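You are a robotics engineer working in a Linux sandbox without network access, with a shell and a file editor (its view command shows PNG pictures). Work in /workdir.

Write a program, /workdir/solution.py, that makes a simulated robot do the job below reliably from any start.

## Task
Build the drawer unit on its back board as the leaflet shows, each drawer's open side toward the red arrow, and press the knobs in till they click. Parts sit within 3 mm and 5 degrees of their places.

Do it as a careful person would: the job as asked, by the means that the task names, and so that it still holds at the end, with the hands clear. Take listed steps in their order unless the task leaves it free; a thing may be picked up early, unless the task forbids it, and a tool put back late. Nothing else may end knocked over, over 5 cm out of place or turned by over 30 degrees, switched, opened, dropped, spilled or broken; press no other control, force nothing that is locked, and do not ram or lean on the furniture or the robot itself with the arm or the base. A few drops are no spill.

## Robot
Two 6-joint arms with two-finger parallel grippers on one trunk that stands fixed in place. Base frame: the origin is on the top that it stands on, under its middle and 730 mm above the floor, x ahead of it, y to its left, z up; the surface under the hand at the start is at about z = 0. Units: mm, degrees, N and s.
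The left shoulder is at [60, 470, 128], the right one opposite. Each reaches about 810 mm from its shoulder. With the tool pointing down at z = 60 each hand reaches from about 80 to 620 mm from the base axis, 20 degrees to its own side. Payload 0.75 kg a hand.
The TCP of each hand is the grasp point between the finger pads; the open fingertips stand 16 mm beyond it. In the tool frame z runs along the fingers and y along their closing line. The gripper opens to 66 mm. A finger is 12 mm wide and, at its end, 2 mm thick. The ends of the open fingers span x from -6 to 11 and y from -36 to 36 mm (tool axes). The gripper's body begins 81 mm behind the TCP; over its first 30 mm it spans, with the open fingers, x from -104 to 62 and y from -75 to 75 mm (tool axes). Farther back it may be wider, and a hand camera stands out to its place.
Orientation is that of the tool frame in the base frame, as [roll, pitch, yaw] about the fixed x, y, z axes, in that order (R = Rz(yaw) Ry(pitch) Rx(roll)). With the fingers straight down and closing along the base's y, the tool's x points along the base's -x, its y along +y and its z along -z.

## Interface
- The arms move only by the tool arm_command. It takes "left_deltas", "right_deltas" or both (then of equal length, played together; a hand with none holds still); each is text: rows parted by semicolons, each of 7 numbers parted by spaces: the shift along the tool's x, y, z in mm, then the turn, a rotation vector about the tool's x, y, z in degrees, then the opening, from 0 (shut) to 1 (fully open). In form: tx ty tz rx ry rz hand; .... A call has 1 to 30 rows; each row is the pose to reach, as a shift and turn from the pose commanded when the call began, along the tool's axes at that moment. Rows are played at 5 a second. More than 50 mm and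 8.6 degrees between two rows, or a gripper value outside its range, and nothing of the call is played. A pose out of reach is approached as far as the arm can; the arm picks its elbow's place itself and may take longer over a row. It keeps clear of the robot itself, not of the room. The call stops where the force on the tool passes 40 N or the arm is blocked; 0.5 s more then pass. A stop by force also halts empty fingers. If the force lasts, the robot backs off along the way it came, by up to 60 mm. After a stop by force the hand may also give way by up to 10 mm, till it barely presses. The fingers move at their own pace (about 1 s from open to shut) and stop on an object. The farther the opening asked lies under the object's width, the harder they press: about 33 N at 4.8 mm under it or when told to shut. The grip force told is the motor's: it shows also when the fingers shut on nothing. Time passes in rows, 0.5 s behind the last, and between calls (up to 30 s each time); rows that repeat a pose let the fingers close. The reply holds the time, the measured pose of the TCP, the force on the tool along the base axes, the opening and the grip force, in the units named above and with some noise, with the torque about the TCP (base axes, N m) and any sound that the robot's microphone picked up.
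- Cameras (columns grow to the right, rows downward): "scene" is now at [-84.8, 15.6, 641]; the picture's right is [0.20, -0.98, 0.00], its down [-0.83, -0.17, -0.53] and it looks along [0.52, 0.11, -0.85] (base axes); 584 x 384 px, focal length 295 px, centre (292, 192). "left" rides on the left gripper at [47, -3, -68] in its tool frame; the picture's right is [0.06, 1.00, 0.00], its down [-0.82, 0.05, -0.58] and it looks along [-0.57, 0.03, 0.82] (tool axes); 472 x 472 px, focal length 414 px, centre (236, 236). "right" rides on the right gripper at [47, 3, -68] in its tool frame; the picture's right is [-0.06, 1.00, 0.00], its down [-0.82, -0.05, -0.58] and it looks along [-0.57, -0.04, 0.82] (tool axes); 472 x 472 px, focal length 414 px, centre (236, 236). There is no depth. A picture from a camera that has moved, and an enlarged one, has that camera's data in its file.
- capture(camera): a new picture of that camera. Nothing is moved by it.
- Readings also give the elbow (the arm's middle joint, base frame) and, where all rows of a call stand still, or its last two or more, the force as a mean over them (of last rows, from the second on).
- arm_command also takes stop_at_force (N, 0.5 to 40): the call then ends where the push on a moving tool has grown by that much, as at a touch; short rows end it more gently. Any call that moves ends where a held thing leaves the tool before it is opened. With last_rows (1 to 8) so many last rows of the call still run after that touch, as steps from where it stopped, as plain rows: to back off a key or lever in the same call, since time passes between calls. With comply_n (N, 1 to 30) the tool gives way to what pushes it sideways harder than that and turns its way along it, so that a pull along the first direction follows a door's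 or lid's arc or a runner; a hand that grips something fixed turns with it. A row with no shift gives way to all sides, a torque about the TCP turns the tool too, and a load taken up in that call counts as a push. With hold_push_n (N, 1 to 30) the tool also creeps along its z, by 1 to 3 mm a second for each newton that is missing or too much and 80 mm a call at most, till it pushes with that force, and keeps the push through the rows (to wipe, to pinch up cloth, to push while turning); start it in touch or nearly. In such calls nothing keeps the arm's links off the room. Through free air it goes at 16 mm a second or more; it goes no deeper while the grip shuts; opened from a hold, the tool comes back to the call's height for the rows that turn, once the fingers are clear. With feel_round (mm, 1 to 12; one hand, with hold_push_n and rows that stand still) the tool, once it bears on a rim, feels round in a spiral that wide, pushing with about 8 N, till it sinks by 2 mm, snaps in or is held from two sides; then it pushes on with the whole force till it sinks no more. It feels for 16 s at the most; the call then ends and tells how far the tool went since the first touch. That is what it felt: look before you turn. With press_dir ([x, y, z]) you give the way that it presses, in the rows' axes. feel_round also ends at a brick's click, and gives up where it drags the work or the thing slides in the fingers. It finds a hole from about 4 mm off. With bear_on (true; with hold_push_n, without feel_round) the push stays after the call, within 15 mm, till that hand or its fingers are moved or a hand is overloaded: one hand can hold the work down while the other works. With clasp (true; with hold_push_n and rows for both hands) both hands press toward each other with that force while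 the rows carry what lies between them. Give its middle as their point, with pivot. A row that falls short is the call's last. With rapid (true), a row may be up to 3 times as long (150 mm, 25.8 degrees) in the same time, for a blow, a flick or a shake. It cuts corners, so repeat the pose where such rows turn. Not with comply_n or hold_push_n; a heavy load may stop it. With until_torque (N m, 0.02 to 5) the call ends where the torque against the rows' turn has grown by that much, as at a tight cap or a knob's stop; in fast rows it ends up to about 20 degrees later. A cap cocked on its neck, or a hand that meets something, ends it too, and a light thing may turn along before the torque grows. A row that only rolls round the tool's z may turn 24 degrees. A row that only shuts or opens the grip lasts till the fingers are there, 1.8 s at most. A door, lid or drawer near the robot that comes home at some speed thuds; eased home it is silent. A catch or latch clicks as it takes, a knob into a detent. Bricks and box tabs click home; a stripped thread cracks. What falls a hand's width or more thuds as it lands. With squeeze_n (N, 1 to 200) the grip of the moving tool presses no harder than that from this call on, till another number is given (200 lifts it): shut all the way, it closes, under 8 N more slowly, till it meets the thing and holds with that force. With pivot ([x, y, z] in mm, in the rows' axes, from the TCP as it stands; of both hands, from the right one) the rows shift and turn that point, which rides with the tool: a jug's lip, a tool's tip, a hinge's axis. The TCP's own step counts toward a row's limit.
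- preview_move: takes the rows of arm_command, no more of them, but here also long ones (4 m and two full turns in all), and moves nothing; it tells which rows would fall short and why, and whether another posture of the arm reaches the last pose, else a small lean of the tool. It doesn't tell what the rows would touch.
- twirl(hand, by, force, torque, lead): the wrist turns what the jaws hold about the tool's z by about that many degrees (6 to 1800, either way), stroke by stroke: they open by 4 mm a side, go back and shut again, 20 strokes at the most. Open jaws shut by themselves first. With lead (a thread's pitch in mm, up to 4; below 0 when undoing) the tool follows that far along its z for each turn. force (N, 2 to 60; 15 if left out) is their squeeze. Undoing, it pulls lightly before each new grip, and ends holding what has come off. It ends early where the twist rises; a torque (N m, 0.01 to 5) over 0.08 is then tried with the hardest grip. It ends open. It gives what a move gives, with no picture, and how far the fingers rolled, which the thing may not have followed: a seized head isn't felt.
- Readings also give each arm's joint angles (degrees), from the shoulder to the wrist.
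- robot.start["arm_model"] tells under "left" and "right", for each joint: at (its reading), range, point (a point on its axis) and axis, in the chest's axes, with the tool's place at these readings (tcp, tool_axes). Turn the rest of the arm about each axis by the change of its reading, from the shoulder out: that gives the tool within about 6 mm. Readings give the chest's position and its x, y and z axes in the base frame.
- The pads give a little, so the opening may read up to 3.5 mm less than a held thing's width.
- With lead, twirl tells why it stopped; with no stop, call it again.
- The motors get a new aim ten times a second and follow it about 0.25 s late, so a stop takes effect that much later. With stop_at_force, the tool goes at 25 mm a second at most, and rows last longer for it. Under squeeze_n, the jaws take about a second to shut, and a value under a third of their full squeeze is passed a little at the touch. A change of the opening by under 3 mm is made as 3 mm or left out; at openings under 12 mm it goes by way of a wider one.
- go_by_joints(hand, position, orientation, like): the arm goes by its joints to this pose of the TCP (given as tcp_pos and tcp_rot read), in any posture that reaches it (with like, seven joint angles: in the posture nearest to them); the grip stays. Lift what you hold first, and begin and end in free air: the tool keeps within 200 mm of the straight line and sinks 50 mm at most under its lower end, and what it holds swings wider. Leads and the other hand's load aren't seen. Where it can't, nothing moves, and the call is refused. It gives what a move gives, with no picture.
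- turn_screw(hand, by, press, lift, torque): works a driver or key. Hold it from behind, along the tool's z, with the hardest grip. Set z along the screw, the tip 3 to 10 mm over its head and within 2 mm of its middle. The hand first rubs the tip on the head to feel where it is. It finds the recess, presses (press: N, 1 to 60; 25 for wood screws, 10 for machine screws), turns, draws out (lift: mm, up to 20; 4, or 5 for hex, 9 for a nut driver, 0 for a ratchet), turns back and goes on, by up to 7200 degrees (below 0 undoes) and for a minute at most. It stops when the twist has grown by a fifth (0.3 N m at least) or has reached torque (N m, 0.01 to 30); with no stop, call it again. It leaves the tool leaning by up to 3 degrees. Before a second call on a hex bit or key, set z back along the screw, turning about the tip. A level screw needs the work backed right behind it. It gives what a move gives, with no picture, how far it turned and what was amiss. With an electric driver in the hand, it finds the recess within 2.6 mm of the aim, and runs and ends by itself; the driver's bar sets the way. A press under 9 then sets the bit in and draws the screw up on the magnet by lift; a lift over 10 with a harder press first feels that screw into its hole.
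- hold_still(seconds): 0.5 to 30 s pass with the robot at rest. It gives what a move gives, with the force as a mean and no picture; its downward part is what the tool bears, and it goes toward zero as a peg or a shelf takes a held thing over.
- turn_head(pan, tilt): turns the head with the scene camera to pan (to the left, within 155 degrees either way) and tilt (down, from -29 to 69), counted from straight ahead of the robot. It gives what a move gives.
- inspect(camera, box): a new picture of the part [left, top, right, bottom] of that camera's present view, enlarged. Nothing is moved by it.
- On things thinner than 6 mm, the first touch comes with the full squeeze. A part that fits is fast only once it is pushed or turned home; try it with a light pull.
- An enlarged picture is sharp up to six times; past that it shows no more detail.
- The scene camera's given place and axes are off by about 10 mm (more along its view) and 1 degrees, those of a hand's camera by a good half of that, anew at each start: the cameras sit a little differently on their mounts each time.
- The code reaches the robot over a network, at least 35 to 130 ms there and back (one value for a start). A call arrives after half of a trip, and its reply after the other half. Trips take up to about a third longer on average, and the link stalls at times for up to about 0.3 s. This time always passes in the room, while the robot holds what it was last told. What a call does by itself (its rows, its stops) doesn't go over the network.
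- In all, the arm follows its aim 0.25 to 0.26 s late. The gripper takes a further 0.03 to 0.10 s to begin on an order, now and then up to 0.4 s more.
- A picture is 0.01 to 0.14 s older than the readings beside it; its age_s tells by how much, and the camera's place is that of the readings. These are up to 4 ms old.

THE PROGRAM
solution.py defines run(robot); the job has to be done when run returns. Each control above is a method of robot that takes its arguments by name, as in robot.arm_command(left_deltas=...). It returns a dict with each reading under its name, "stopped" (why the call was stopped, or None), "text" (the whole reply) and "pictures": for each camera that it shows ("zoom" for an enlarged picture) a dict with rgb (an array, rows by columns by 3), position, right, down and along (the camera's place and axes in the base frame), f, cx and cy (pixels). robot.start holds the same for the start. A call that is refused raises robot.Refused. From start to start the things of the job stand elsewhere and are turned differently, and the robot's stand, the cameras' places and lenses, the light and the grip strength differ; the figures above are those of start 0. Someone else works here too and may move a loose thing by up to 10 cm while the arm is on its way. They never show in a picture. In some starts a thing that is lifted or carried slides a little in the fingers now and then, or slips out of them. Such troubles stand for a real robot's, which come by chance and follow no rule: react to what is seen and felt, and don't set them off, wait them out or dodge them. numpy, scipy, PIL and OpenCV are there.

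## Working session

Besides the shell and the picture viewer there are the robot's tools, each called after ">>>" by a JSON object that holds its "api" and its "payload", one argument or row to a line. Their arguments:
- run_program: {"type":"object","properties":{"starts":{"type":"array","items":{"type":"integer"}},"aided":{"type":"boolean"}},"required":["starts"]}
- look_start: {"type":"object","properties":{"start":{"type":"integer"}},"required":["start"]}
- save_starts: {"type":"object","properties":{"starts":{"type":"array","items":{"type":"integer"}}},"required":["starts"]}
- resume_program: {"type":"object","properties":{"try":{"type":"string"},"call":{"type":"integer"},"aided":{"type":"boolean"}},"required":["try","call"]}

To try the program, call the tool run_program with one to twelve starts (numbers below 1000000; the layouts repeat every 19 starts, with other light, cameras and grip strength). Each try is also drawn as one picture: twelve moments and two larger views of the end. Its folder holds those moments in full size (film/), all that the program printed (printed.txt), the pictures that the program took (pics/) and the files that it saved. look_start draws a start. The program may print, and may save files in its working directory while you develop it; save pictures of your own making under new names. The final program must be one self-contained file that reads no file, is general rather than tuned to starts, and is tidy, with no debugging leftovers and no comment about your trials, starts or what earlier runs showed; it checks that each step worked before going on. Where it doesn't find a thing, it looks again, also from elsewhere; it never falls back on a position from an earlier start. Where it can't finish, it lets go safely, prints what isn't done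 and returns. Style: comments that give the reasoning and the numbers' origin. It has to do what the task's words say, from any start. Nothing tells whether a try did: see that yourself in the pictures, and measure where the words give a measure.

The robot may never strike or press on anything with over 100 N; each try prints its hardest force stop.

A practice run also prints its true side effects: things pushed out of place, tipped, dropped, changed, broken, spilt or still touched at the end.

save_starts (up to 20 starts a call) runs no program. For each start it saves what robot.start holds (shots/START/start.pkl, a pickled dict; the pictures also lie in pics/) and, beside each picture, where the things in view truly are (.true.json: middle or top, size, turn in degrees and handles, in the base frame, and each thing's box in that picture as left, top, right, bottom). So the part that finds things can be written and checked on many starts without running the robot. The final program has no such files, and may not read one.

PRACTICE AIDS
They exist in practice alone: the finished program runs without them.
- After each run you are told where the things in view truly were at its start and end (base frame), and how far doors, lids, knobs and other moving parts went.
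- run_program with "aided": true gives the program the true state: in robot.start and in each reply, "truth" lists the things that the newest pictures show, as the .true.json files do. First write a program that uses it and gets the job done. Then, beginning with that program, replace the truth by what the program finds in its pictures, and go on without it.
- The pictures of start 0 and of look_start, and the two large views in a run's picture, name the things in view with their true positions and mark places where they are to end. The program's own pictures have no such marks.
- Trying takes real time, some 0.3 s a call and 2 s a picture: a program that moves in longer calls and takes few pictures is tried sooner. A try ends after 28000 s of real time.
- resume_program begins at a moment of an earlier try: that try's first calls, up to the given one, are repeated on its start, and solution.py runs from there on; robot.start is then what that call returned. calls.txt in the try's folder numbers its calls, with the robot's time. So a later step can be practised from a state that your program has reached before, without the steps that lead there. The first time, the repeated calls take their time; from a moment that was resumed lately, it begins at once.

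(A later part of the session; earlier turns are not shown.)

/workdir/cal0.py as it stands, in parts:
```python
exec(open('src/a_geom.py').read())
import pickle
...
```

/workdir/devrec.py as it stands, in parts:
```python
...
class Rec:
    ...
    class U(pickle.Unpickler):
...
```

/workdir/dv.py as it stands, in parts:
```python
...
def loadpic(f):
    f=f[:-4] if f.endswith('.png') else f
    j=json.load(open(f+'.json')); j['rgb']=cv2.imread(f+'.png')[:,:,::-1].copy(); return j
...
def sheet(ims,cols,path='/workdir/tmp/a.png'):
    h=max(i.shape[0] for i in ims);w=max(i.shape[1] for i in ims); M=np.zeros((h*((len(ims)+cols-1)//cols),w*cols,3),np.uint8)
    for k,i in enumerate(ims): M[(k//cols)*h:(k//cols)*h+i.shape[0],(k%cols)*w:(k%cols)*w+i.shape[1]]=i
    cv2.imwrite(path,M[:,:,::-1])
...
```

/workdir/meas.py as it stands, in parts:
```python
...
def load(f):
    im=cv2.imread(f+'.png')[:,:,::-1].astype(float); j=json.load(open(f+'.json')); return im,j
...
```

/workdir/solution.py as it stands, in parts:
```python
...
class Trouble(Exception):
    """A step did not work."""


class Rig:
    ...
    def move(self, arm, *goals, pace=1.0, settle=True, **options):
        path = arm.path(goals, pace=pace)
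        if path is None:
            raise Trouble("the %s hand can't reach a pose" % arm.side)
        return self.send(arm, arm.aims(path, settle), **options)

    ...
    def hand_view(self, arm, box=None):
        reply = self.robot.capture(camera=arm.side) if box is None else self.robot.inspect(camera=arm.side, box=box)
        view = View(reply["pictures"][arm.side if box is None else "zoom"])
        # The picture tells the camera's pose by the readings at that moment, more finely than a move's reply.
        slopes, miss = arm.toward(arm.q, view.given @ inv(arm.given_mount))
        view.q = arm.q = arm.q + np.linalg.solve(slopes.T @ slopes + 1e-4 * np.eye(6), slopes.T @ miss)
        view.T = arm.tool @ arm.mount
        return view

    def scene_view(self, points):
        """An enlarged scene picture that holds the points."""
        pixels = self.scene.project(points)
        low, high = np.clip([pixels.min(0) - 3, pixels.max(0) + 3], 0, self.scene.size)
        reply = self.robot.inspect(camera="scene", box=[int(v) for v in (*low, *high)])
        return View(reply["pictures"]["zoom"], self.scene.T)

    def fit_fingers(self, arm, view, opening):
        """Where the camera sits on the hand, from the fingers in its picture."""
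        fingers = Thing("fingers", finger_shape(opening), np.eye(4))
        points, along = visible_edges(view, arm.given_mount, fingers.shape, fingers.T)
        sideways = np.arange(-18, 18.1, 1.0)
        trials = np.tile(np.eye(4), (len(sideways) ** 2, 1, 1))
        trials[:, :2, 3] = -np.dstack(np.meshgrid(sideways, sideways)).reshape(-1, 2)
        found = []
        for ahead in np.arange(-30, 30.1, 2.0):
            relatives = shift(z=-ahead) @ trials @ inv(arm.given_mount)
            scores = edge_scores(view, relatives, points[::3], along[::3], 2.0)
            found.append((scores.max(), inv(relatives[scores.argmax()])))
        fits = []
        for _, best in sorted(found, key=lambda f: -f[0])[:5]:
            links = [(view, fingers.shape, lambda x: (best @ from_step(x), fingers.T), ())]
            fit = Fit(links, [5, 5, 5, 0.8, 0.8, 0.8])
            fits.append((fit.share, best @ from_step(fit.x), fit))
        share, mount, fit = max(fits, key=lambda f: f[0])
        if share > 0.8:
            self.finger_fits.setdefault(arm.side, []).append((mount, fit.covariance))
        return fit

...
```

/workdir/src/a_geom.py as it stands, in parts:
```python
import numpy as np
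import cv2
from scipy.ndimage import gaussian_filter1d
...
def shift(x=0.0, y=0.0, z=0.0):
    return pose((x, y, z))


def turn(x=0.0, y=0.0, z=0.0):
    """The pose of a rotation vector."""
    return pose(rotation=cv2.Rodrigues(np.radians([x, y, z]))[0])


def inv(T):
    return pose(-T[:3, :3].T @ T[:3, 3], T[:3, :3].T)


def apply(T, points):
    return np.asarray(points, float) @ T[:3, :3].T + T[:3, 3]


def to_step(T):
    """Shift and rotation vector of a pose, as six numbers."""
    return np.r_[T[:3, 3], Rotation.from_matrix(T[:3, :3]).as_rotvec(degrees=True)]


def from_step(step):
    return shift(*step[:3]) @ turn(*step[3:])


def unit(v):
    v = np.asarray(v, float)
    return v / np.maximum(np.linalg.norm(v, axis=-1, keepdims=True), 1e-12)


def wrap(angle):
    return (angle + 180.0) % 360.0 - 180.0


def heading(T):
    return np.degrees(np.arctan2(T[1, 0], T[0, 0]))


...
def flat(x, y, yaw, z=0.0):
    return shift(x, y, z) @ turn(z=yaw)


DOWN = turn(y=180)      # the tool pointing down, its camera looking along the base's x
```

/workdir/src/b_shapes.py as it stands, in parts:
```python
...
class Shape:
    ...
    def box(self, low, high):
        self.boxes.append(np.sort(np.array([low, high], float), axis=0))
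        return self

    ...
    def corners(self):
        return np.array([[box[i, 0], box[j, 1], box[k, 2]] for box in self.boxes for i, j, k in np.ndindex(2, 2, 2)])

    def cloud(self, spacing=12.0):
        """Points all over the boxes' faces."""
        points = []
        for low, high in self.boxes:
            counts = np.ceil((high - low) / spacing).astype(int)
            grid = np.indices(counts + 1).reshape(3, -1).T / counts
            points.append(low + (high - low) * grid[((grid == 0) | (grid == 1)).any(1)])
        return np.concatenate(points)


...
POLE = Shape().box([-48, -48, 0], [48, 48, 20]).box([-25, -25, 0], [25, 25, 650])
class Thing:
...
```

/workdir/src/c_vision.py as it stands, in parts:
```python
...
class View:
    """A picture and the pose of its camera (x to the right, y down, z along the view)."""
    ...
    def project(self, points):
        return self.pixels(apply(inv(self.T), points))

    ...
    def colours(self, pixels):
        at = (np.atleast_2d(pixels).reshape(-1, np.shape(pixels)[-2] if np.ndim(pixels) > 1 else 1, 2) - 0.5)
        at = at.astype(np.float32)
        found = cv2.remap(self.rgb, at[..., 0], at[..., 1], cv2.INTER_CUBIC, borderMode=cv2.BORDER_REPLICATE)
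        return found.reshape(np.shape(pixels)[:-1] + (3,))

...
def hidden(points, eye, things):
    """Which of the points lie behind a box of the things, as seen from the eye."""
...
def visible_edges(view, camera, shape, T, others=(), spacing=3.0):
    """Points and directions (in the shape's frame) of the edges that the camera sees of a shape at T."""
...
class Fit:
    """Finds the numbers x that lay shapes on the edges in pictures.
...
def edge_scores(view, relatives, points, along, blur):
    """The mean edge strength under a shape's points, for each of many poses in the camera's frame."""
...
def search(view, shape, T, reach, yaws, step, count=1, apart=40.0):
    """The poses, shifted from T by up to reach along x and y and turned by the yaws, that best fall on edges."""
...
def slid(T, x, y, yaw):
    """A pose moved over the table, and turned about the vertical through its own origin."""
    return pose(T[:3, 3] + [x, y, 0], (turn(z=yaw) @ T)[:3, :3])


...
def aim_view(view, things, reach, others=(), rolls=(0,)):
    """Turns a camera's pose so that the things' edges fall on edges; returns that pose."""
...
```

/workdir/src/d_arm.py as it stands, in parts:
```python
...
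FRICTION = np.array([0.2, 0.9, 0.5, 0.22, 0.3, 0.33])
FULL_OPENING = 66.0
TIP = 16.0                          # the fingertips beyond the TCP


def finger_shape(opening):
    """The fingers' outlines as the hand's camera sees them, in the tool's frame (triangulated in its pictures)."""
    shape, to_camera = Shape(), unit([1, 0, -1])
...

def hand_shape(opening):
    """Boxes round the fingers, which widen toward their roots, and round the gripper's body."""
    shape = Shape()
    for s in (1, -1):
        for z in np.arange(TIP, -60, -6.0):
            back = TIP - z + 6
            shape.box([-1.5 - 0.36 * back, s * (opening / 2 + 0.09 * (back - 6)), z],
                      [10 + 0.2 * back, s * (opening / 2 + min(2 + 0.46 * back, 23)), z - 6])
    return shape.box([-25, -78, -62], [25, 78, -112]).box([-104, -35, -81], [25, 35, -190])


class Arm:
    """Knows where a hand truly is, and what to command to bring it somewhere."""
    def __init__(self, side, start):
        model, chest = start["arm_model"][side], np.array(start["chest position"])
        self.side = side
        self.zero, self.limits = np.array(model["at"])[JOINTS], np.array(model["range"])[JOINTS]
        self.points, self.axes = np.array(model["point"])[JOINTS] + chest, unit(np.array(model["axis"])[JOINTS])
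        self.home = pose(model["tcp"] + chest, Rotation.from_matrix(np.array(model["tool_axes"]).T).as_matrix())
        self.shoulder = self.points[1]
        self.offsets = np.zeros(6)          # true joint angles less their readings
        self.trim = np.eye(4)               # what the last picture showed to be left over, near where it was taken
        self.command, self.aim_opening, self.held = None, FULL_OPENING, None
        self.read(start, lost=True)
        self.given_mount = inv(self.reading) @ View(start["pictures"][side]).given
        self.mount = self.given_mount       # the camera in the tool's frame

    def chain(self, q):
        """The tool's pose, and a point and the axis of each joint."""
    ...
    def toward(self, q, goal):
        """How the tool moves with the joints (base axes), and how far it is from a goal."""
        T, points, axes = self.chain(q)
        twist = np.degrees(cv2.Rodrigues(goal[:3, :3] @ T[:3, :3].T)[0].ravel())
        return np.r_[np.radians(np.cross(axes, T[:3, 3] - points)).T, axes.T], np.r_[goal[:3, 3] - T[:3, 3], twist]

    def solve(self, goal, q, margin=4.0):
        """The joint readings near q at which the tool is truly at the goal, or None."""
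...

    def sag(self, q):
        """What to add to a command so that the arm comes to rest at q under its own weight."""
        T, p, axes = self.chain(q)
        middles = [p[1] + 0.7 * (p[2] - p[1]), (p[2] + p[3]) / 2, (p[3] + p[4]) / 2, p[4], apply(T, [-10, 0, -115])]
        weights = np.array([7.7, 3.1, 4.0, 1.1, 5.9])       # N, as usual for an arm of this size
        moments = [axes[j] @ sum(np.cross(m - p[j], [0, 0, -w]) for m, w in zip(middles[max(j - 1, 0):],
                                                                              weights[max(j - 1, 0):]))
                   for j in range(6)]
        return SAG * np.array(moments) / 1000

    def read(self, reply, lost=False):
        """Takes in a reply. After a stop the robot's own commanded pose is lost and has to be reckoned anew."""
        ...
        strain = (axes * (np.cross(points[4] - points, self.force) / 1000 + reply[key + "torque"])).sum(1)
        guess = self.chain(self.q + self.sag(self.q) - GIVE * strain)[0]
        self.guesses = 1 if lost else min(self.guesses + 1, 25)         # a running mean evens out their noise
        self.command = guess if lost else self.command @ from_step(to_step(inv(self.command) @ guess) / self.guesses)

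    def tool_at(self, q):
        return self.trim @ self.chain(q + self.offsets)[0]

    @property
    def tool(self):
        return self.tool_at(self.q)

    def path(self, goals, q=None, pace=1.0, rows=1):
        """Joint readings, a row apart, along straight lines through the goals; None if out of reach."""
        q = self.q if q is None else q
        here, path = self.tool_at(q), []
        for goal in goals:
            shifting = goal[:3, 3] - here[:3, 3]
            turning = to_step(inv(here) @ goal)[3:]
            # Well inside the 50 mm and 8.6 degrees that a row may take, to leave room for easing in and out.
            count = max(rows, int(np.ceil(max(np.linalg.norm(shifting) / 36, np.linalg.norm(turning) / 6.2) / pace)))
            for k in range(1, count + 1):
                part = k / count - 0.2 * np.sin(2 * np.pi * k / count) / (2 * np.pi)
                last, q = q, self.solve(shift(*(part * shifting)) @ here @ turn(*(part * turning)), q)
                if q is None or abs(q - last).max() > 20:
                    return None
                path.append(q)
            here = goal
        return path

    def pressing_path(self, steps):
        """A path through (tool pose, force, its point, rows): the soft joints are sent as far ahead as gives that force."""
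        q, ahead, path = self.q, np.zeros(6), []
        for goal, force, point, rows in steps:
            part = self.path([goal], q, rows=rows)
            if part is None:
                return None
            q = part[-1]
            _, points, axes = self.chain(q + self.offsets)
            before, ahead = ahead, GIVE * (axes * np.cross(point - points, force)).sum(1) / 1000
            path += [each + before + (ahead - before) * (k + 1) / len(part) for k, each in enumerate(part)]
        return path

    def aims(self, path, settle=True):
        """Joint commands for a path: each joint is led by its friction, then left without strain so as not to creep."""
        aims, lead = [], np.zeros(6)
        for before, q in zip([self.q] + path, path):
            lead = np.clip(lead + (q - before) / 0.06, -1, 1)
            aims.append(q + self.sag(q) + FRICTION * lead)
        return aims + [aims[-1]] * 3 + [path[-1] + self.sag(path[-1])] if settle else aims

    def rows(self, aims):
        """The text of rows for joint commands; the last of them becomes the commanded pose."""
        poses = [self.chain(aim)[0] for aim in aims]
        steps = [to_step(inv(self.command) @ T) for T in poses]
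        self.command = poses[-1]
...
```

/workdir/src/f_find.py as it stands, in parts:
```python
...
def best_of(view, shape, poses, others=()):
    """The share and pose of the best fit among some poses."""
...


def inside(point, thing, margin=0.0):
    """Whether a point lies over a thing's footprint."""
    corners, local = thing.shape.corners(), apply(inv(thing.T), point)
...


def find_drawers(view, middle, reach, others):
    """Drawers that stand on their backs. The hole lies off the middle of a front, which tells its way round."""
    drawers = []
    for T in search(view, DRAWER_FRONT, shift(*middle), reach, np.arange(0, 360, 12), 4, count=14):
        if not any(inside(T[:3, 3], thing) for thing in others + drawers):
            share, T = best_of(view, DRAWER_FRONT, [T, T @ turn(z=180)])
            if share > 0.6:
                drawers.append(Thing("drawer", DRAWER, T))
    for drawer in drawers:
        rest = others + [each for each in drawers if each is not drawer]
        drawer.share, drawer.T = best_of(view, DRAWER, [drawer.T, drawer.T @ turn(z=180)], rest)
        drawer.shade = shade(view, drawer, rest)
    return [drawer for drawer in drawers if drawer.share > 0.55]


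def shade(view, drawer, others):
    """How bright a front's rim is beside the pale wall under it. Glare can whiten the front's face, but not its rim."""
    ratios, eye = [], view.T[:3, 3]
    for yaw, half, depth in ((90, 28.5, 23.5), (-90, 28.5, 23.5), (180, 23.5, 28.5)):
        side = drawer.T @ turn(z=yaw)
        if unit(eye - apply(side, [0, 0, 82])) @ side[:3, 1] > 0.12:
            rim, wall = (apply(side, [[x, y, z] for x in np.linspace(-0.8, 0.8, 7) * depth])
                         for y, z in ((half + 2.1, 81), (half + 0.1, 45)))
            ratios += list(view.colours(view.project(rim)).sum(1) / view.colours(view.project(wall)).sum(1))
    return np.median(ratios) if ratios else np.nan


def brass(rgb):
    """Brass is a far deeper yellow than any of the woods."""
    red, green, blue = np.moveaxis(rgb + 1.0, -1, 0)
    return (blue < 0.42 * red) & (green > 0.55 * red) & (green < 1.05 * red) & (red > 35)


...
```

View /workdir/tmp/a.png

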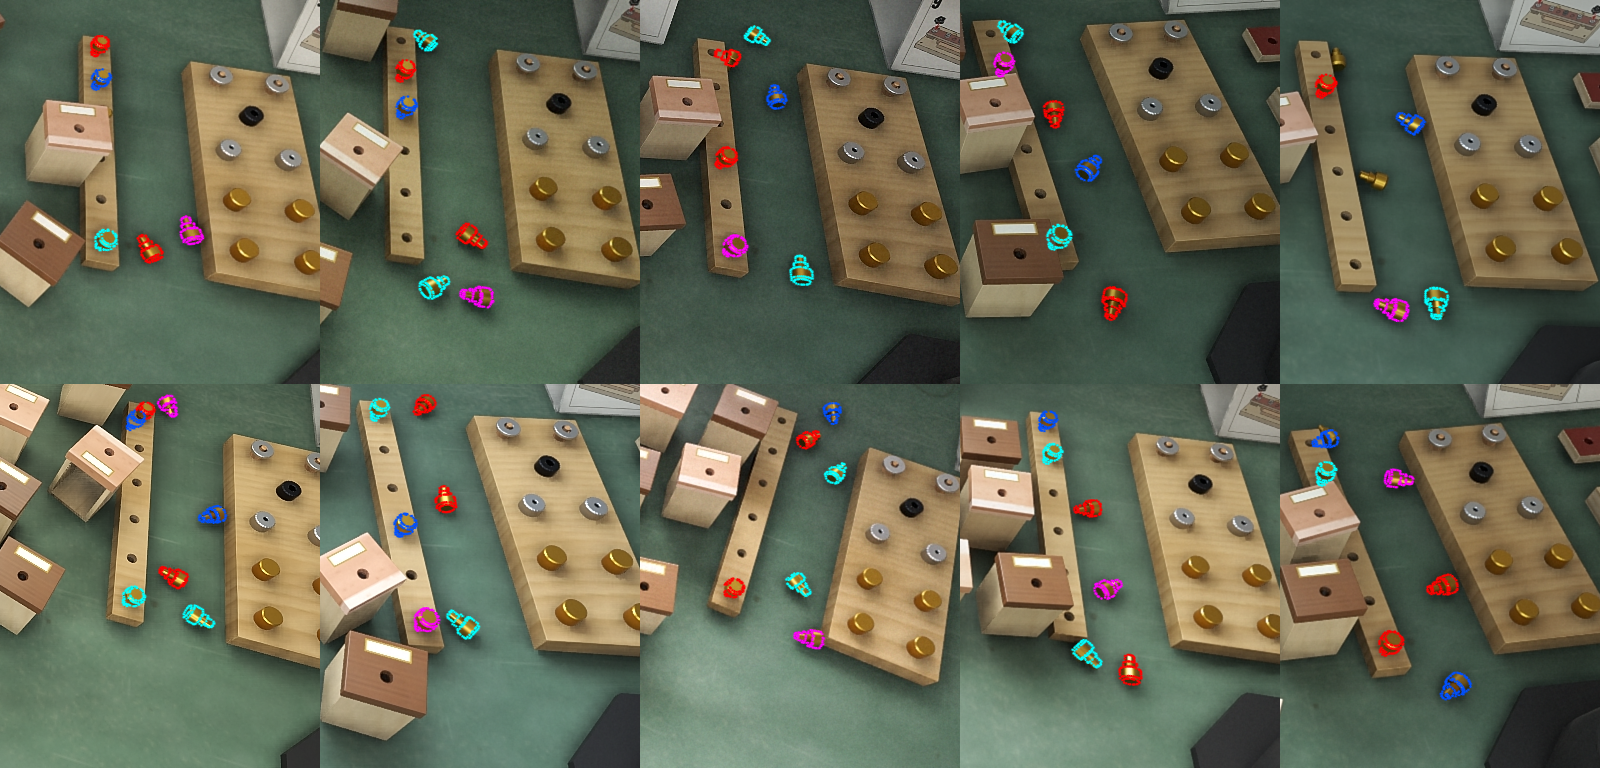

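```bash
cd /workdir && cat > t.py <<'E'
from dv import *
C=pickle.load(open('tmp/cams.pkl','rb'))
ims=[]
for n in (6,16):
    pics=sorted(glob.glob(f'runs/012_start{n}/pics/*zoom.png')); truth=pickle.load(open(f'runs/012_start{n}/truth.pkl','rb'))
    v=View(loadpic(pics[1]),C[n][0]); ims.append(v.rgb.astype(np.uint8))
    print([(x['centre'][:2],x['yaw']) for x in truth if 'drawer' in x['name']])
    for T in search(v, DRAWER_FRONT, shift(290,-50), (300,300), np.arange(0, 360, 12), 4, count=14):
        s,T=best_of(v, DRAWER_FRONT, [T, T @ turn(z=180)]); print(T[:2,3].round(),round(s,2),end=' ')
    print()
sheet(ims,2)
E
python3 t.py
```

```text
[([203.0, -82.0], -76.0), ([112.0, -100.0], -99.0), ([322.0, -188.0], -76.0), ([307.0, -38.0], -99.0), ([417.0, -43.0], 51.0), ([529.0, -135.0], -107.0)]
[111. -99.] 0.93 [307. -37.] 1.0 [203. -81.] 0.98 [ 321. -188.] 1.0 [417. -43.] 0.92 [463.  59.] 0.73 [ 462. -119.] 0.48 [446.  24.] 0.54 [305. 122.] 0.37 [442. 113.] 0.32 [439. 166.] 0.29 [314.  48.] 0.44 [364. -26.] 0.34 [190. 129.] 0.35 
[([136.0, -147.0], -117.0), ([240.0, -246.0], -89.0), ([321.0, -264.0], -79.0), ([327.0, -134.0], -65.0), ([446.0, -140.0], -90.0), ([521.0, -228.0], 180.0)]
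[ 327. -134.] 1.0 [ 321. -264.] 0.98 [ 136. -146.] 0.97 [ 240. -246.] 0.95 [447. -33.] 0.64 [ 446. -140.] 0.94 [327. -34.] 0.51 [321. 100.] 0.38 [ 278. -264.] 0.49 [324.  42.] 0.55 [494. -28.] 0.65 [289. -27.] 0.34 [453.  23.] 0.44 [189. -32.] 0.38 
```

View /workdir/tmp/a.png

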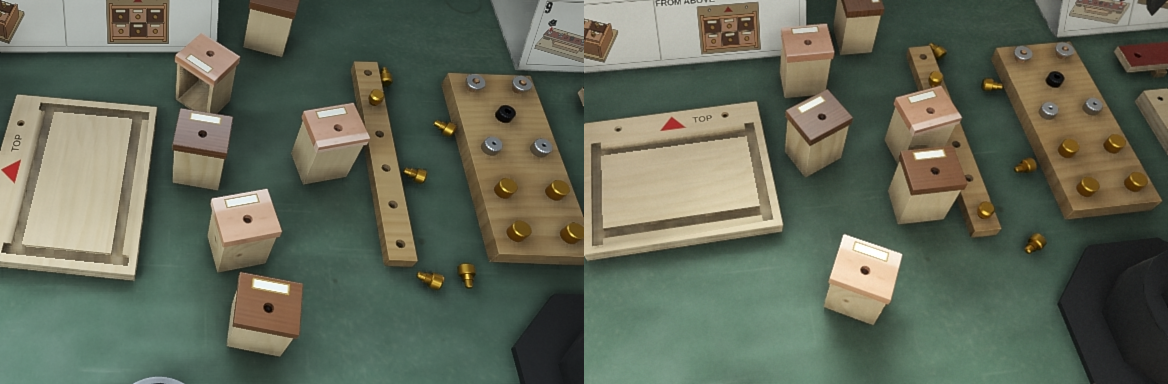

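```bash
cd /workdir && cat > t.py <<'E'
from dv import *
L={}
for n in range(19):
    th={}
    for f in glob.glob(f'shots/{n}/pics/*.true.json')+glob.glob(f'runs/012_start{n}/truth.pkl'):
        j=json.load(open(f)) if f.endswith('json') else pickle.load(open(f,'rb'))
        j=j if isinstance(j,list) else j['things']
        for t in j: th[(t['name'],round(t['centre'][0]),round(t['centre'][1]))]=t
    th=list(th.values()); L[n]=th
    b=[t for t in th if 'back' in t['name']][0]; U=flat(*b['centre'][:2],b['yaw'],18)@shift(y=-12.5)
    cells=apply(U,[[x,y,0] for x in(-64,0,64) for y in(-27,27)])[:,:2]
    dl=np.linalg.norm(cells-[60,470],axis=1); dr=np.linalg.norm(cells-[60,-470],axis=1)
    D=[t for t in th if 'drawer' in t['name']]
    gap=min(min((np.linalg.norm(np.maximum(abs(apply(inv(U@flat(s*99,0,90)),apply(flat(*d['centre'][:2],d['yaw']),[[x,y,0] for x in np.linspace(-30.5,30.5,9) for y in np.linspace(-25.5,25.5,9)]))[:,:2])-[71,6],0),axis=1).min()) for s in(1,-1)) for d in D)
    print(n,b['centre'][:2],b['yaw'],'L %d..%d R %d..%d'%(dl.min(),dl.max(),dr.min(),dr.max()),'gap %.0f'%gap,len(D),'drawers L',sorted(int(np.hypot(d['centre'][0]-60,d['centre'][1]-470)) for d in D),'maxR',max(int(np.hypot(d['centre'][0]-60,d['centre'][1]+470)) for d in D))
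pickle.dump(L,open('tmp/layouts.pkl','wb'))
E
python3 t.py
```

```text
0 [241.0, 149.0] -15.0 L 315..441 R 605..663 gap 46 6 drawers L [505, 538, 565, 615, 636, 682] maxR 637
1 [235.0, 129.0] -173.0 L 327..422 R 587..686 gap 68 6 drawers L [538, 559, 583, 583, 653, 747] maxR 619
2 [252.0, 99.0] -87.0 L 343..482 R 526..665 gap 49 6 drawers L [549, 587, 634, 649, 668, 727] maxR 596
3 [317.0, 131.0] -76.0 L 351..490 R 578..713 gap 63 6 drawers L [437, 554, 604, 618, 636, 718] maxR 549
4 [295.0, 89.0] -173.0 L 387..490 R 564..673 gap 86 6 drawers L [553, 607, 645, 683, 735, 737] maxR 525
5 [207.0, 114.0] -1.0 L 350..448 R 551..633 gap 37 6 drawers L [545, 545, 552, 611, 663, 675] maxR 598
6 [281.0, 117.0] -4.0 L 369..486 R 573..661 gap 47 6 drawers L [564, 570, 572, 624, 708, 765] maxR 576
7 [318.0, 129.0] -93.0 L 353..486 R 578..717 gap 38 6 drawers L [420, 567, 573, 611, 683, 741] maxR 544
8 [252.0, 132.0] 6.0 L 353..452 R 571..672 gap 57 6 drawers L [525, 537, 602, 633, 673, 716] maxR 516
9 [273.0, 118.0] -174.0 L 350..454 R 586..690 gap 84 6 drawers L [559, 608, 628, 630, 669, 716] maxR 533
10 [222.0, 91.0] -12.0 L 366..482 R 543..606 gap 48 6 drawers L [560, 610, 644, 673, 681, 740] maxR 513
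11 [275.0, 127.0] -92.0 L 329..466 R 561..699 gap 28 6 drawers L [551, 566, 574, 618, 659, 725] maxR 535
12 [270.0, 236.0] 149.0 L 242..379 R 708..792 gap 69 6 drawers L [305, 481, 499, 547, 568, 628] maxR 636
13 [257.0, 164.0] 7.0 L 327..429 R 603..705 gap 90 6 drawers L [537, 565, 626, 655, 661, 718] maxR 565
14 [186.0, 55.0] 3.0 L 408..490 R 486..574 gap 43 6 drawers L [603, 607, 615, 693, 698, 717] maxR 537
15 [274.0, 12.0] -94.0 L 430..568 R 453..592 gap 30 6 drawers L [535, 666, 703, 712, 765, 801] maxR 504
16 [311.0, 40.0] -87.0 L 422..561 R 493..631 gap 32 6 drawers L [621, 660, 721, 738, 779, 836] maxR 520
17 [345.0, 156.0] -90.0 L 350..482 R 613..752 gap 62 6 drawers L [480, 573, 600, 636, 652, 739] maxR 540
18 [190.0, 158.0] -168.0 L 292..368 R 604..704 gap 68 6 drawers L [515, 532, 596, 616, 675, 688] maxR 596
```

```bash
cd /workdir && python3 - <<'E'
s=open('src/a_geom.py').read()
s=s.replace("import numpy as np\n","from functools import lru_cache\n\nimport numpy as np\n",1)
open('src/a_geom.py','w').write(s)
s=open('src/b_shapes.py').read()
s=s.replace("    def cloud(self, spacing=12.0):","    @lru_cache(maxsize=None)\n    def cloud(self, spacing=12.0):")
open('src/b_shapes.py','w').write(s)
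s=open('src/d_arm.py').read()
s=s.replace('''TIP = 16.0                          # the fingertips beyond the TCP
''','''TIP = 16.0                          # the fingertips beyond the TCP
PAD = np.array([4.5, 0.0, TIP])     # the middle of their ends
WRIST = (0.0, 0.0, -199.7)          # where the wrist's axes meet, by the arm's model
FULL_STRETCH = 597.0                # shoulder to wrist: the links' 306 and 300 mm with the elbow still bent by 20 degrees
''')
s=s.replace('''def hand_shape(opening):
    """Boxes round the fingers, which widen toward their roots, and round the gripper's body."""
''','''@lru_cache(maxsize=None)
def hand_shape(opening, camera=False):
    """Boxes round the fingers, which widen toward their roots, and round the gripper's body."""
''')
s=s.replace('''    return shape.box([-25, -78, -62], [25, 78, -112]).box([-104, -35, -81], [25, 35, -190])
''','''    if camera:
        shape.box([25, -26, -56], [68, 26, -115])
    return shape.box([-25, -78, -62], [25, 78, -112]).box([-104, -35, -81], [25, 35, -190])
''')
s=s.replace('''    def sag(self, q):''','''    def stretch(self, goal):
        return np.linalg.norm(apply(goal, WRIST) - self.shoulder)

    def reach(self, goal):
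        """Joint readings for a tool pose, with the elbow up and the wrist bent down; None if out of reach."""
        if self.stretch(goal) > FULL_STRETCH:
            return None
        x, y, _ = apply(goal, WRIST) - self.shoulder
        q = np.array([self.axes[0, 2] * np.degrees(np.arctan2(y, x)), 10, 80, 0, 90, 0])
        q[5] = np.sign(self.axes[5] @ self.home[:3, 2]) * heading(inv(self.chain(q)[0]) @ goal)
        q = self.solve(goal, q, margin=-180)
        return None if q is None else self.solve(goal, np.r_[q[:5], wrap(q[5])])

    def sag(self, q):''')
s=s.replace('''    def pressing_path(self, steps):''','''    def swing(self, goal, hump):
        """A path by the joints to the readings `goal`; halfway the shoulder is drawn back by `hump` degrees."""
        def along(count):
            parts = np.arange(1, count + 1) / count
            parts = parts - 0.3 * np.sin(2 * np.pi * parts) / (2 * np.pi)
            return [self.q + s * (goal - self.q) + hump * np.sin(np.pi * s) * np.array([0, -1, 0, 0, 1, 0]) for s in parts]
        trial = along(12)
        return along(max(2, int(np.ceil(13 * max(self.row_share(a, b) for a, b in zip([self.q] + trial, trial))))))

    def row_share(self, a, b):
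        """The step between two joint readings, in rows of the largest size allowed."""
        step = to_step(inv(self.chain(a)[0]) @ self.chain(b)[0])
        return max(np.linalg.norm(step[:3]) / 47, np.linalg.norm(step[3:]) / 8.2)

    def pressing_path(self, steps):''')
s=s.replace('''        aims, lead = [], np.zeros(6)
        for before, q in zip([self.q] + path, path):
            lead = np.clip(lead + (q - before) / 0.06, -1, 1)
            aims.append(q + self.sag(q) + FRICTION * lead)
        return aims + [aims[-1]] * 3 + [path[-1] + self.sag(path[-1])] if settle else aims
''','''        aims, lead, last = [], np.zeros(6), self.q + self.sag(self.q)
        for before, q in zip([self.q] + path, path):
            lead = np.clip(lead + (q - before) / 0.06, -1, 1)
            aim = q + self.sag(q) + FRICTION * lead
            aims += list(np.linspace(last, aim, 2 + int(self.row_share(last, aim) + (0 if aims else 0.3)))[1:])
            last = aim
        return aims + [last] * 3 + [path[-1] + self.sag(path[-1])] if settle else aims
''')
s=s.replace('''    def path(self, goals,''','''    @property
    def hand(self):
        return Thing("hand", hand_shape(round(self.opening)), self.tool)

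    @property
    def load(self):
        """The held thing where it is now."""
        return Thing(self.held.name, self.held.shape, self.tool @ self.held.T)

    def path(self, goals,''')
open('src/d_arm.py','w').write(s)
E
cat > src/e_rig.py <<'E'


# ---------------------------------------------------------------- the robot as a whole
class Trouble(Exception):
    """A step did not work."""


def clearance(points, things, enough=30.0):
    """The least distance from the points to the things' boxes; below 0 where they are inside."""
    for thing in things:
        local, boxes = apply(inv(thing.T), points), np.array(thing.shape.boxes)
        local = local[((local > boxes[:, 0].min(0) - enough) & (local < boxes[:, 1].max(0) + enough)).all(1)]
        if len(local):
            outside = np.maximum(boxes[:, :1] - local, local - boxes[:, 1:])
            enough = min(enough, (np.linalg.norm(np.maximum(outside, 0), axis=2) + np.minimum(outside.max(2), 0)).min())
    return enough


class Rig:
    """Both arms and the cameras, and the things on the table that they have to keep clear of."""

    def __init__(self, robot):
        self.robot = robot
        self.left, self.right = self.arms = [Arm(side, robot.start) for side in ("left", "right")]
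        self.scene = View(robot.start["pictures"]["scene"])
        self.things = [Thing("pole", POLE, np.eye(4))]

    def other(self, arm):
        return self.right if arm is self.left else self.left

    def besides(self, *things):
        return [each for each in self.things if each not in things]

    # ---- moving
    def send(self, arm, aims, **options):
        """Plays joint commands; gives all that the robot told."""
        told = ""
        for part in np.array_split(aims, (len(aims) + 29) // 30):
            try:
                reply = self.robot.arm_command(**{arm.side + "_deltas": arm.rows(part)}, **options)
            except self.robot.Refused as refusal:
                reply = dict(self.robot.hold_still(seconds=0.5), stopped=str(refusal))
            cut = reply["stopped"] or ("out of reach" in reply["text"] and "a row was out of reach")
            for each in self.arms:
                each.read(reply, lost=each is arm and bool(cut))
            if cut:
                raise Trouble("the %s arm stopped: %s" % (arm.side, cut))
            told += reply["text"]
        return told

    def move(self, arm, *goals, pace=1.0, settle=True):
        """Moves the tool along straight lines."""
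        path = arm.path(goals, pace=pace)
        if path is None:
            raise Trouble("the %s hand can't reach a pose" % arm.side)
        self.send(arm, arm.aims(path, settle))

    def press(self, arm, steps):
        path = arm.pressing_path(steps)
        if path is None:
            raise Trouble("the %s hand can't reach a pose" % arm.side)
        return self.send(arm, arm.aims(path, settle=False))

    def room(self, arm, tool, opening, held=None, skip=()):
        """How far the hand at a pose, with what it holds, stays from the table, the things and the other hand."""
        points = hand_shape(round(opening), True).cloud()
        if held:
            points = np.r_[points, apply(held.T, held.shape.cloud())]
        points, other = apply(tool, points), self.other(arm)
        things = self.besides(*skip) + [Thing("hand", hand_shape(round(other.opening), True), other.tool)]
        return min(clearance(points, things), points[:, 2].min() + 5)       # touching the mat does no harm

    def travel(self, arm, goal, settle=True):
        """Swings the arm to a pose in free air, as high over the things between as it has to."""
        def room(q):
            return self.room(arm, arm.tool_at(q), max(arm.opening, arm.aim_opening * (not arm.held)), arm.held)

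        arm.trim = np.eye(4)
        q = arm.reach(goal)
        if q is not None:
            need = min(15, room(arm.q) - 2, room(q) - 2)
            for hump in (0, 3, 6, 10, 15, 22, 30):
                path = arm.swing(q, hump)
                if all(min(room(b), room((a + b) / 2)) > need for a, b in zip([arm.q] + path, path)):
                    self.send(arm, arm.aims(path, settle))
                    return
        raise Trouble("the %s arm has no free way" % arm.side)

    def park(self, arm):
        """Takes the arm out of the other's way and out of the scene camera's sight of the work."""
        spot = shift(300, arm.shoulder[1], 260)
        if np.linalg.norm(arm.tool[:3, 3] - spot[:3, 3]) > 25:
            self.travel(arm, spot @ DOWN)

    def grip(self, arm, opening, rows=6, **options):
        arm.aim_opening = opening
        self.send(arm, [arm.q + arm.sag(arm.q)] * rows, **options)

    # ---- looking
    def hand_view(self, arm):
        view = View(self.robot.capture(camera=arm.side)["pictures"][arm.side])
        if not arm.sightings:
            arm.mount = arm.given_mount = inv(arm.reading) @ view.given
        # The picture tells the camera's pose by the readings at that moment, more finely than a move's reply.
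        slopes, miss = arm.toward(arm.q, view.given @ inv(arm.given_mount))
        arm.q = arm.q + np.linalg.solve(slopes.T @ slopes + 1e-4 * np.eye(6), slopes.T @ miss)
        view.T = arm.tool @ arm.mount
        return view

    def scene_view(self, points, margin=3):
        """An enlarged scene picture that holds the points."""
        pixels = self.scene.project(points)
        low = np.clip(pixels.min(0) - margin, 0, self.scene.size - 20)
        high = np.clip(pixels.max(0) + margin, low + 20, self.scene.size)
        reply = self.robot.inspect(camera="scene", box=[int(v) for v in (*low, *high)])
        return View(reply["pictures"]["zoom"], self.scene.T)

    def measure(self, arm, thing, slack, scene=True, reach=10):
        """Fits a thing near the hand, the hand's own error and the held thing to fresh pictures.

        slack: how far the thing may be off, as a step in its frame. Gives the shares found of it and of the held thing.
        """
        views = [self.hand_view(arm)]
        tool, held = arm.tool, arm.held
        seen = [thing] + ([arm.load] if held else [])
        if scene:
            views.append(self.scene_view(np.concatenate([apply(t.T, t.shape.corners()) for t in seen])))
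        # The calibration leaves about 1 mm and a quarter degree; between the pads a thing slides and swivels.
        spread = np.r_[slack, 1.2, 1.2, 1.2, 0.25, 0.25, 0.25, np.array([2, 0.5, 2, 0.7, 1.5, 0.7]) * bool(held)]

        @lru_cache(maxsize=1)
        def poses(*x):
            steps = np.zeros(18)
            steps[spread > 0] = x
            true = tool @ from_step(steps[6:12])
            return (true @ arm.mount, self.scene.T, thing.T @ from_step(steps[:6]),
                    true @ from_step(steps[12:]) @ held.T if held else None)

        near = [t for t in self.besides(thing) if np.linalg.norm(t.T[:2, 3] - thing.T[:2, 3]) < 250] + [arm.hand]
        links = [(view, t.shape, lambda x, i=i, k=k: (poses(*x)[i], poses(*x)[2 + k]), near + [o for o in seen if o is not t])
                 for k, t in enumerate(seen) for i, view in enumerate(views)]
        fit = Fit(links, spread[spread > 0], [r for r in (16, 13, 10, 8, 6, 4, 2.5, 1.5) if r <= reach])
        shares = fit.hits.reshape(len(seen), -1).sum(1) / np.maximum(fit.expected.reshape(len(seen), -1).sum(1), 20)
        note('  measure', thing.name, fit.hits, fit.expected, fit.x)
        if shares.min() > 0.6:
            camera, _, thing.T, load = poses(*fit.x)
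            arm.trim = camera @ inv(arm.mount) @ inv(tool) @ arm.trim
            if held:
                held.T = inv(arm.tool) @ load
        return shares

    # ---- calibrating
    def looking_at(self, arm, point, turned, height):
        """The upright tool pose at a height from which the hand's camera sees a point just above the fingers."""
        x, y, _ = point - arm.shoulder
        tool = turn(z=np.degrees(np.arctan2(y, x)) + turned) @ DOWN
        camera = tool @ arm.given_mount
        sight = camera[:3, :3] @ unit([0, -0.12, 1])
        return shift(*(point + sight * (height + camera[2, 3] - point[2]) / sight[2] - camera[:3, 3])) @ tool

    def fit_fingers(self, arm, view):
        """Where the camera sits on the hand, from the fingers in its picture."""
        fingers = finger_shape(arm.opening)
        points, along = visible_edges(view, arm.given_mount, fingers, np.eye(4))
        trials = np.array([shift(x, y) for x in range(-18, 19) for y in range(-18, 19)])
        found = []
        for ahead in range(-30, 31, 2):
            relatives = shift(z=ahead) @ trials @ inv(arm.given_mount)
            scores = edge_scores(view, relatives, points[::3], along[::3], 2.0)
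            found.append((scores.max(), inv(relatives[scores.argmax()])))
        fits = [(Fit([(view, fingers, lambda x: (mount @ from_step(x), np.eye(4)), ())], [5, 5, 5, 0.8, 0.8, 0.8]), mount)
                for _, mount in sorted(found, key=lambda f: -f[0])[:5]]
        fit, mount = max(fits, key=lambda f: f[0].share)
        note('  fingers', fit.share, to_step(inv(arm.given_mount) @ mount @ from_step(fit.x)))
        if fit.share > 0.8:
            arm.finger_fits.append((mount @ from_step(fit.x), fit.covariance))

    def sight(self, arm, things, landmark=None):
        """Takes a hand picture of the things and calibrates the arm with it; gives whether they were found.

        A landmark is one of the things, or their frame: its place is then reckoned anew as well.
        """
        view = self.hand_view(arm)
        if len(arm.finger_fits) < 2:
            self.fit_fingers(arm, view)
            self.calibrate(arm)
            view.T = arm.tool @ arm.mount
        # Uncalibrated, the camera may point up to 8 degrees off, which is 60 pixels.
        others, rough = self.besides(*things) + [arm.hand], len(arm.sightings) < 2
        start = aim_view(view, things, 70 if rough else 40, others, np.arange(-6, 6.1, 1.5) if rough else (-1.5, 0, 1.5))
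        links = [(view, t.shape, lambda x, t=t: (start @ from_step(x), t.T), [o for o in things + others if o is not t])
                 for t in things]
        fit = Fit(links, [10, 10, 10, 3, 3, 3], (16, 13, 10, 7, 4, 2.5, 1.5))
        found = fit.share > 0.6 and fit.hits.sum() > 120
        if found:
            camera = start @ from_step(fit.x)
            arm.sightings.append((arm.q, landmark, inv(landmark.T) @ camera if landmark else camera, fit.covariance))
            self.calibrate(arm)
        note('  sight', arm.side, fit.share, fit.hits.sum(), arm.offsets, found and to_step(inv(camera) @ arm.tool @ arm.mount))
        return found

    @staticmethod
    def calibrate(arm):
        """The joint offsets, the camera's mount and the landmarks' places that explain all sightings best."""
        marks = list({s[1]: s[1].T for s in arm.sightings if s[1]}.items())
        slack = np.diag([0.5, 0.5, 0.5, 0.1, 0.1, 0.1]) ** 2        # what play in the joints leaves unexplained
        # The interface tells of 2 to 6 degrees at the hand, and of 5 mm and half a degree for a mount.
        spread = np.r_[1.0, 0.8, 1.0, 1.5, 1.5, 3.0, 6, 6, 10, 0.6, 0.6, 0.6, [100] * 3 * len(marks)]

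        def whitened(seen, reckoned, covariance):
            return np.linalg.solve(np.linalg.cholesky(covariance), to_step(inv(seen) @ reckoned))

        def misses(x):
            arm.offsets, arm.mount = x[:6], arm.given_mount @ from_step(x[6:12])
            for (mark, place), step in zip(marks, x[12:].reshape(-1, 3)):
                mark.T = slid(place, *step)
            return np.concatenate(
                [x / spread] + [whitened(mount, arm.mount, covariance + slack / 9) for mount, covariance in arm.finger_fits]
                + [whitened(mark.T @ camera if mark else camera, arm.tool_at(q) @ arm.mount, covariance + slack)
                   for q, mark, camera, covariance in arm.sightings])

        x = np.r_[arm.offsets, to_step(inv(arm.given_mount) @ arm.mount), np.zeros(3 * len(marks))]
        x = least_squares(misses, x, max_nfev=6).x
        misses(least_squares(misses, x, loss="cauchy", f_scale=2, max_nfev=8).x)
E
python3 - <<'E'
s=open('/workdir/src/d_arm.py').read()
s=s.replace('''        self.command, self.aim_opening, self.held = None, FULL_OPENING, None
''','''        self.command, self.aim_opening, self.held = None, FULL_OPENING, None
        self.sightings, self.finger_fits = [], []
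''')
open('/workdir/src/d_arm.py','w').write(s)
s=open('/workdir/src/f_find.py').read()
s=s.replace("if drawer.share > 0.55]","if drawer.share > 0.75]")
a=s.index("def shade("); b=s.index("def brass(")
s=s[:a]+'''def shade(view, drawer, others):
    """How bright a front's rim is beside the pale wall under it. Glare can whiten the front's face, but not its rim."""
    ratios, eye = [], view.T[:3, 3]
    # Of the open side only the walls' edges show, so it serves only where no other side does.
    for yaw, depth, along in ((90, 28.5, 19), (-90, 28.5, 19), (180, 23.5, 23), (0, 23.5, 26)):
        side = drawer.T @ turn(z=yaw)
        if unit(eye - apply(side, [0, 0, 82])) @ side[:3, 1] > 0.12 and (yaw or not ratios):
            rim, wall = (apply(side, [[x, y, z] for x in np.linspace(-along, along, 7 if yaw else 2)])
                         for y, z in ((depth + 2.1, 81), (depth + 0.1, 45)))
            free = ~hidden(wall, eye, others)
            ratios += list((view.colours(view.project(rim)).sum(1) / view.colours(view.project(wall)).sum(1))[free])
    return np.median(ratios) if ratios else np.nan


'''+s[b:]
open('/workdir/src/f_find.py','w').write(s)
E
cat >> devrec.py <<'E'
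def note(*a):
    print(*[('%.2f' % x if isinstance(x, float) else x) for x in a])
E
cat >> dv.py <<'E'
def note(*a):
    print(*[('%.2f' % x if isinstance(x, float) else x) for x in a])
E
```

```text
(no output)
```

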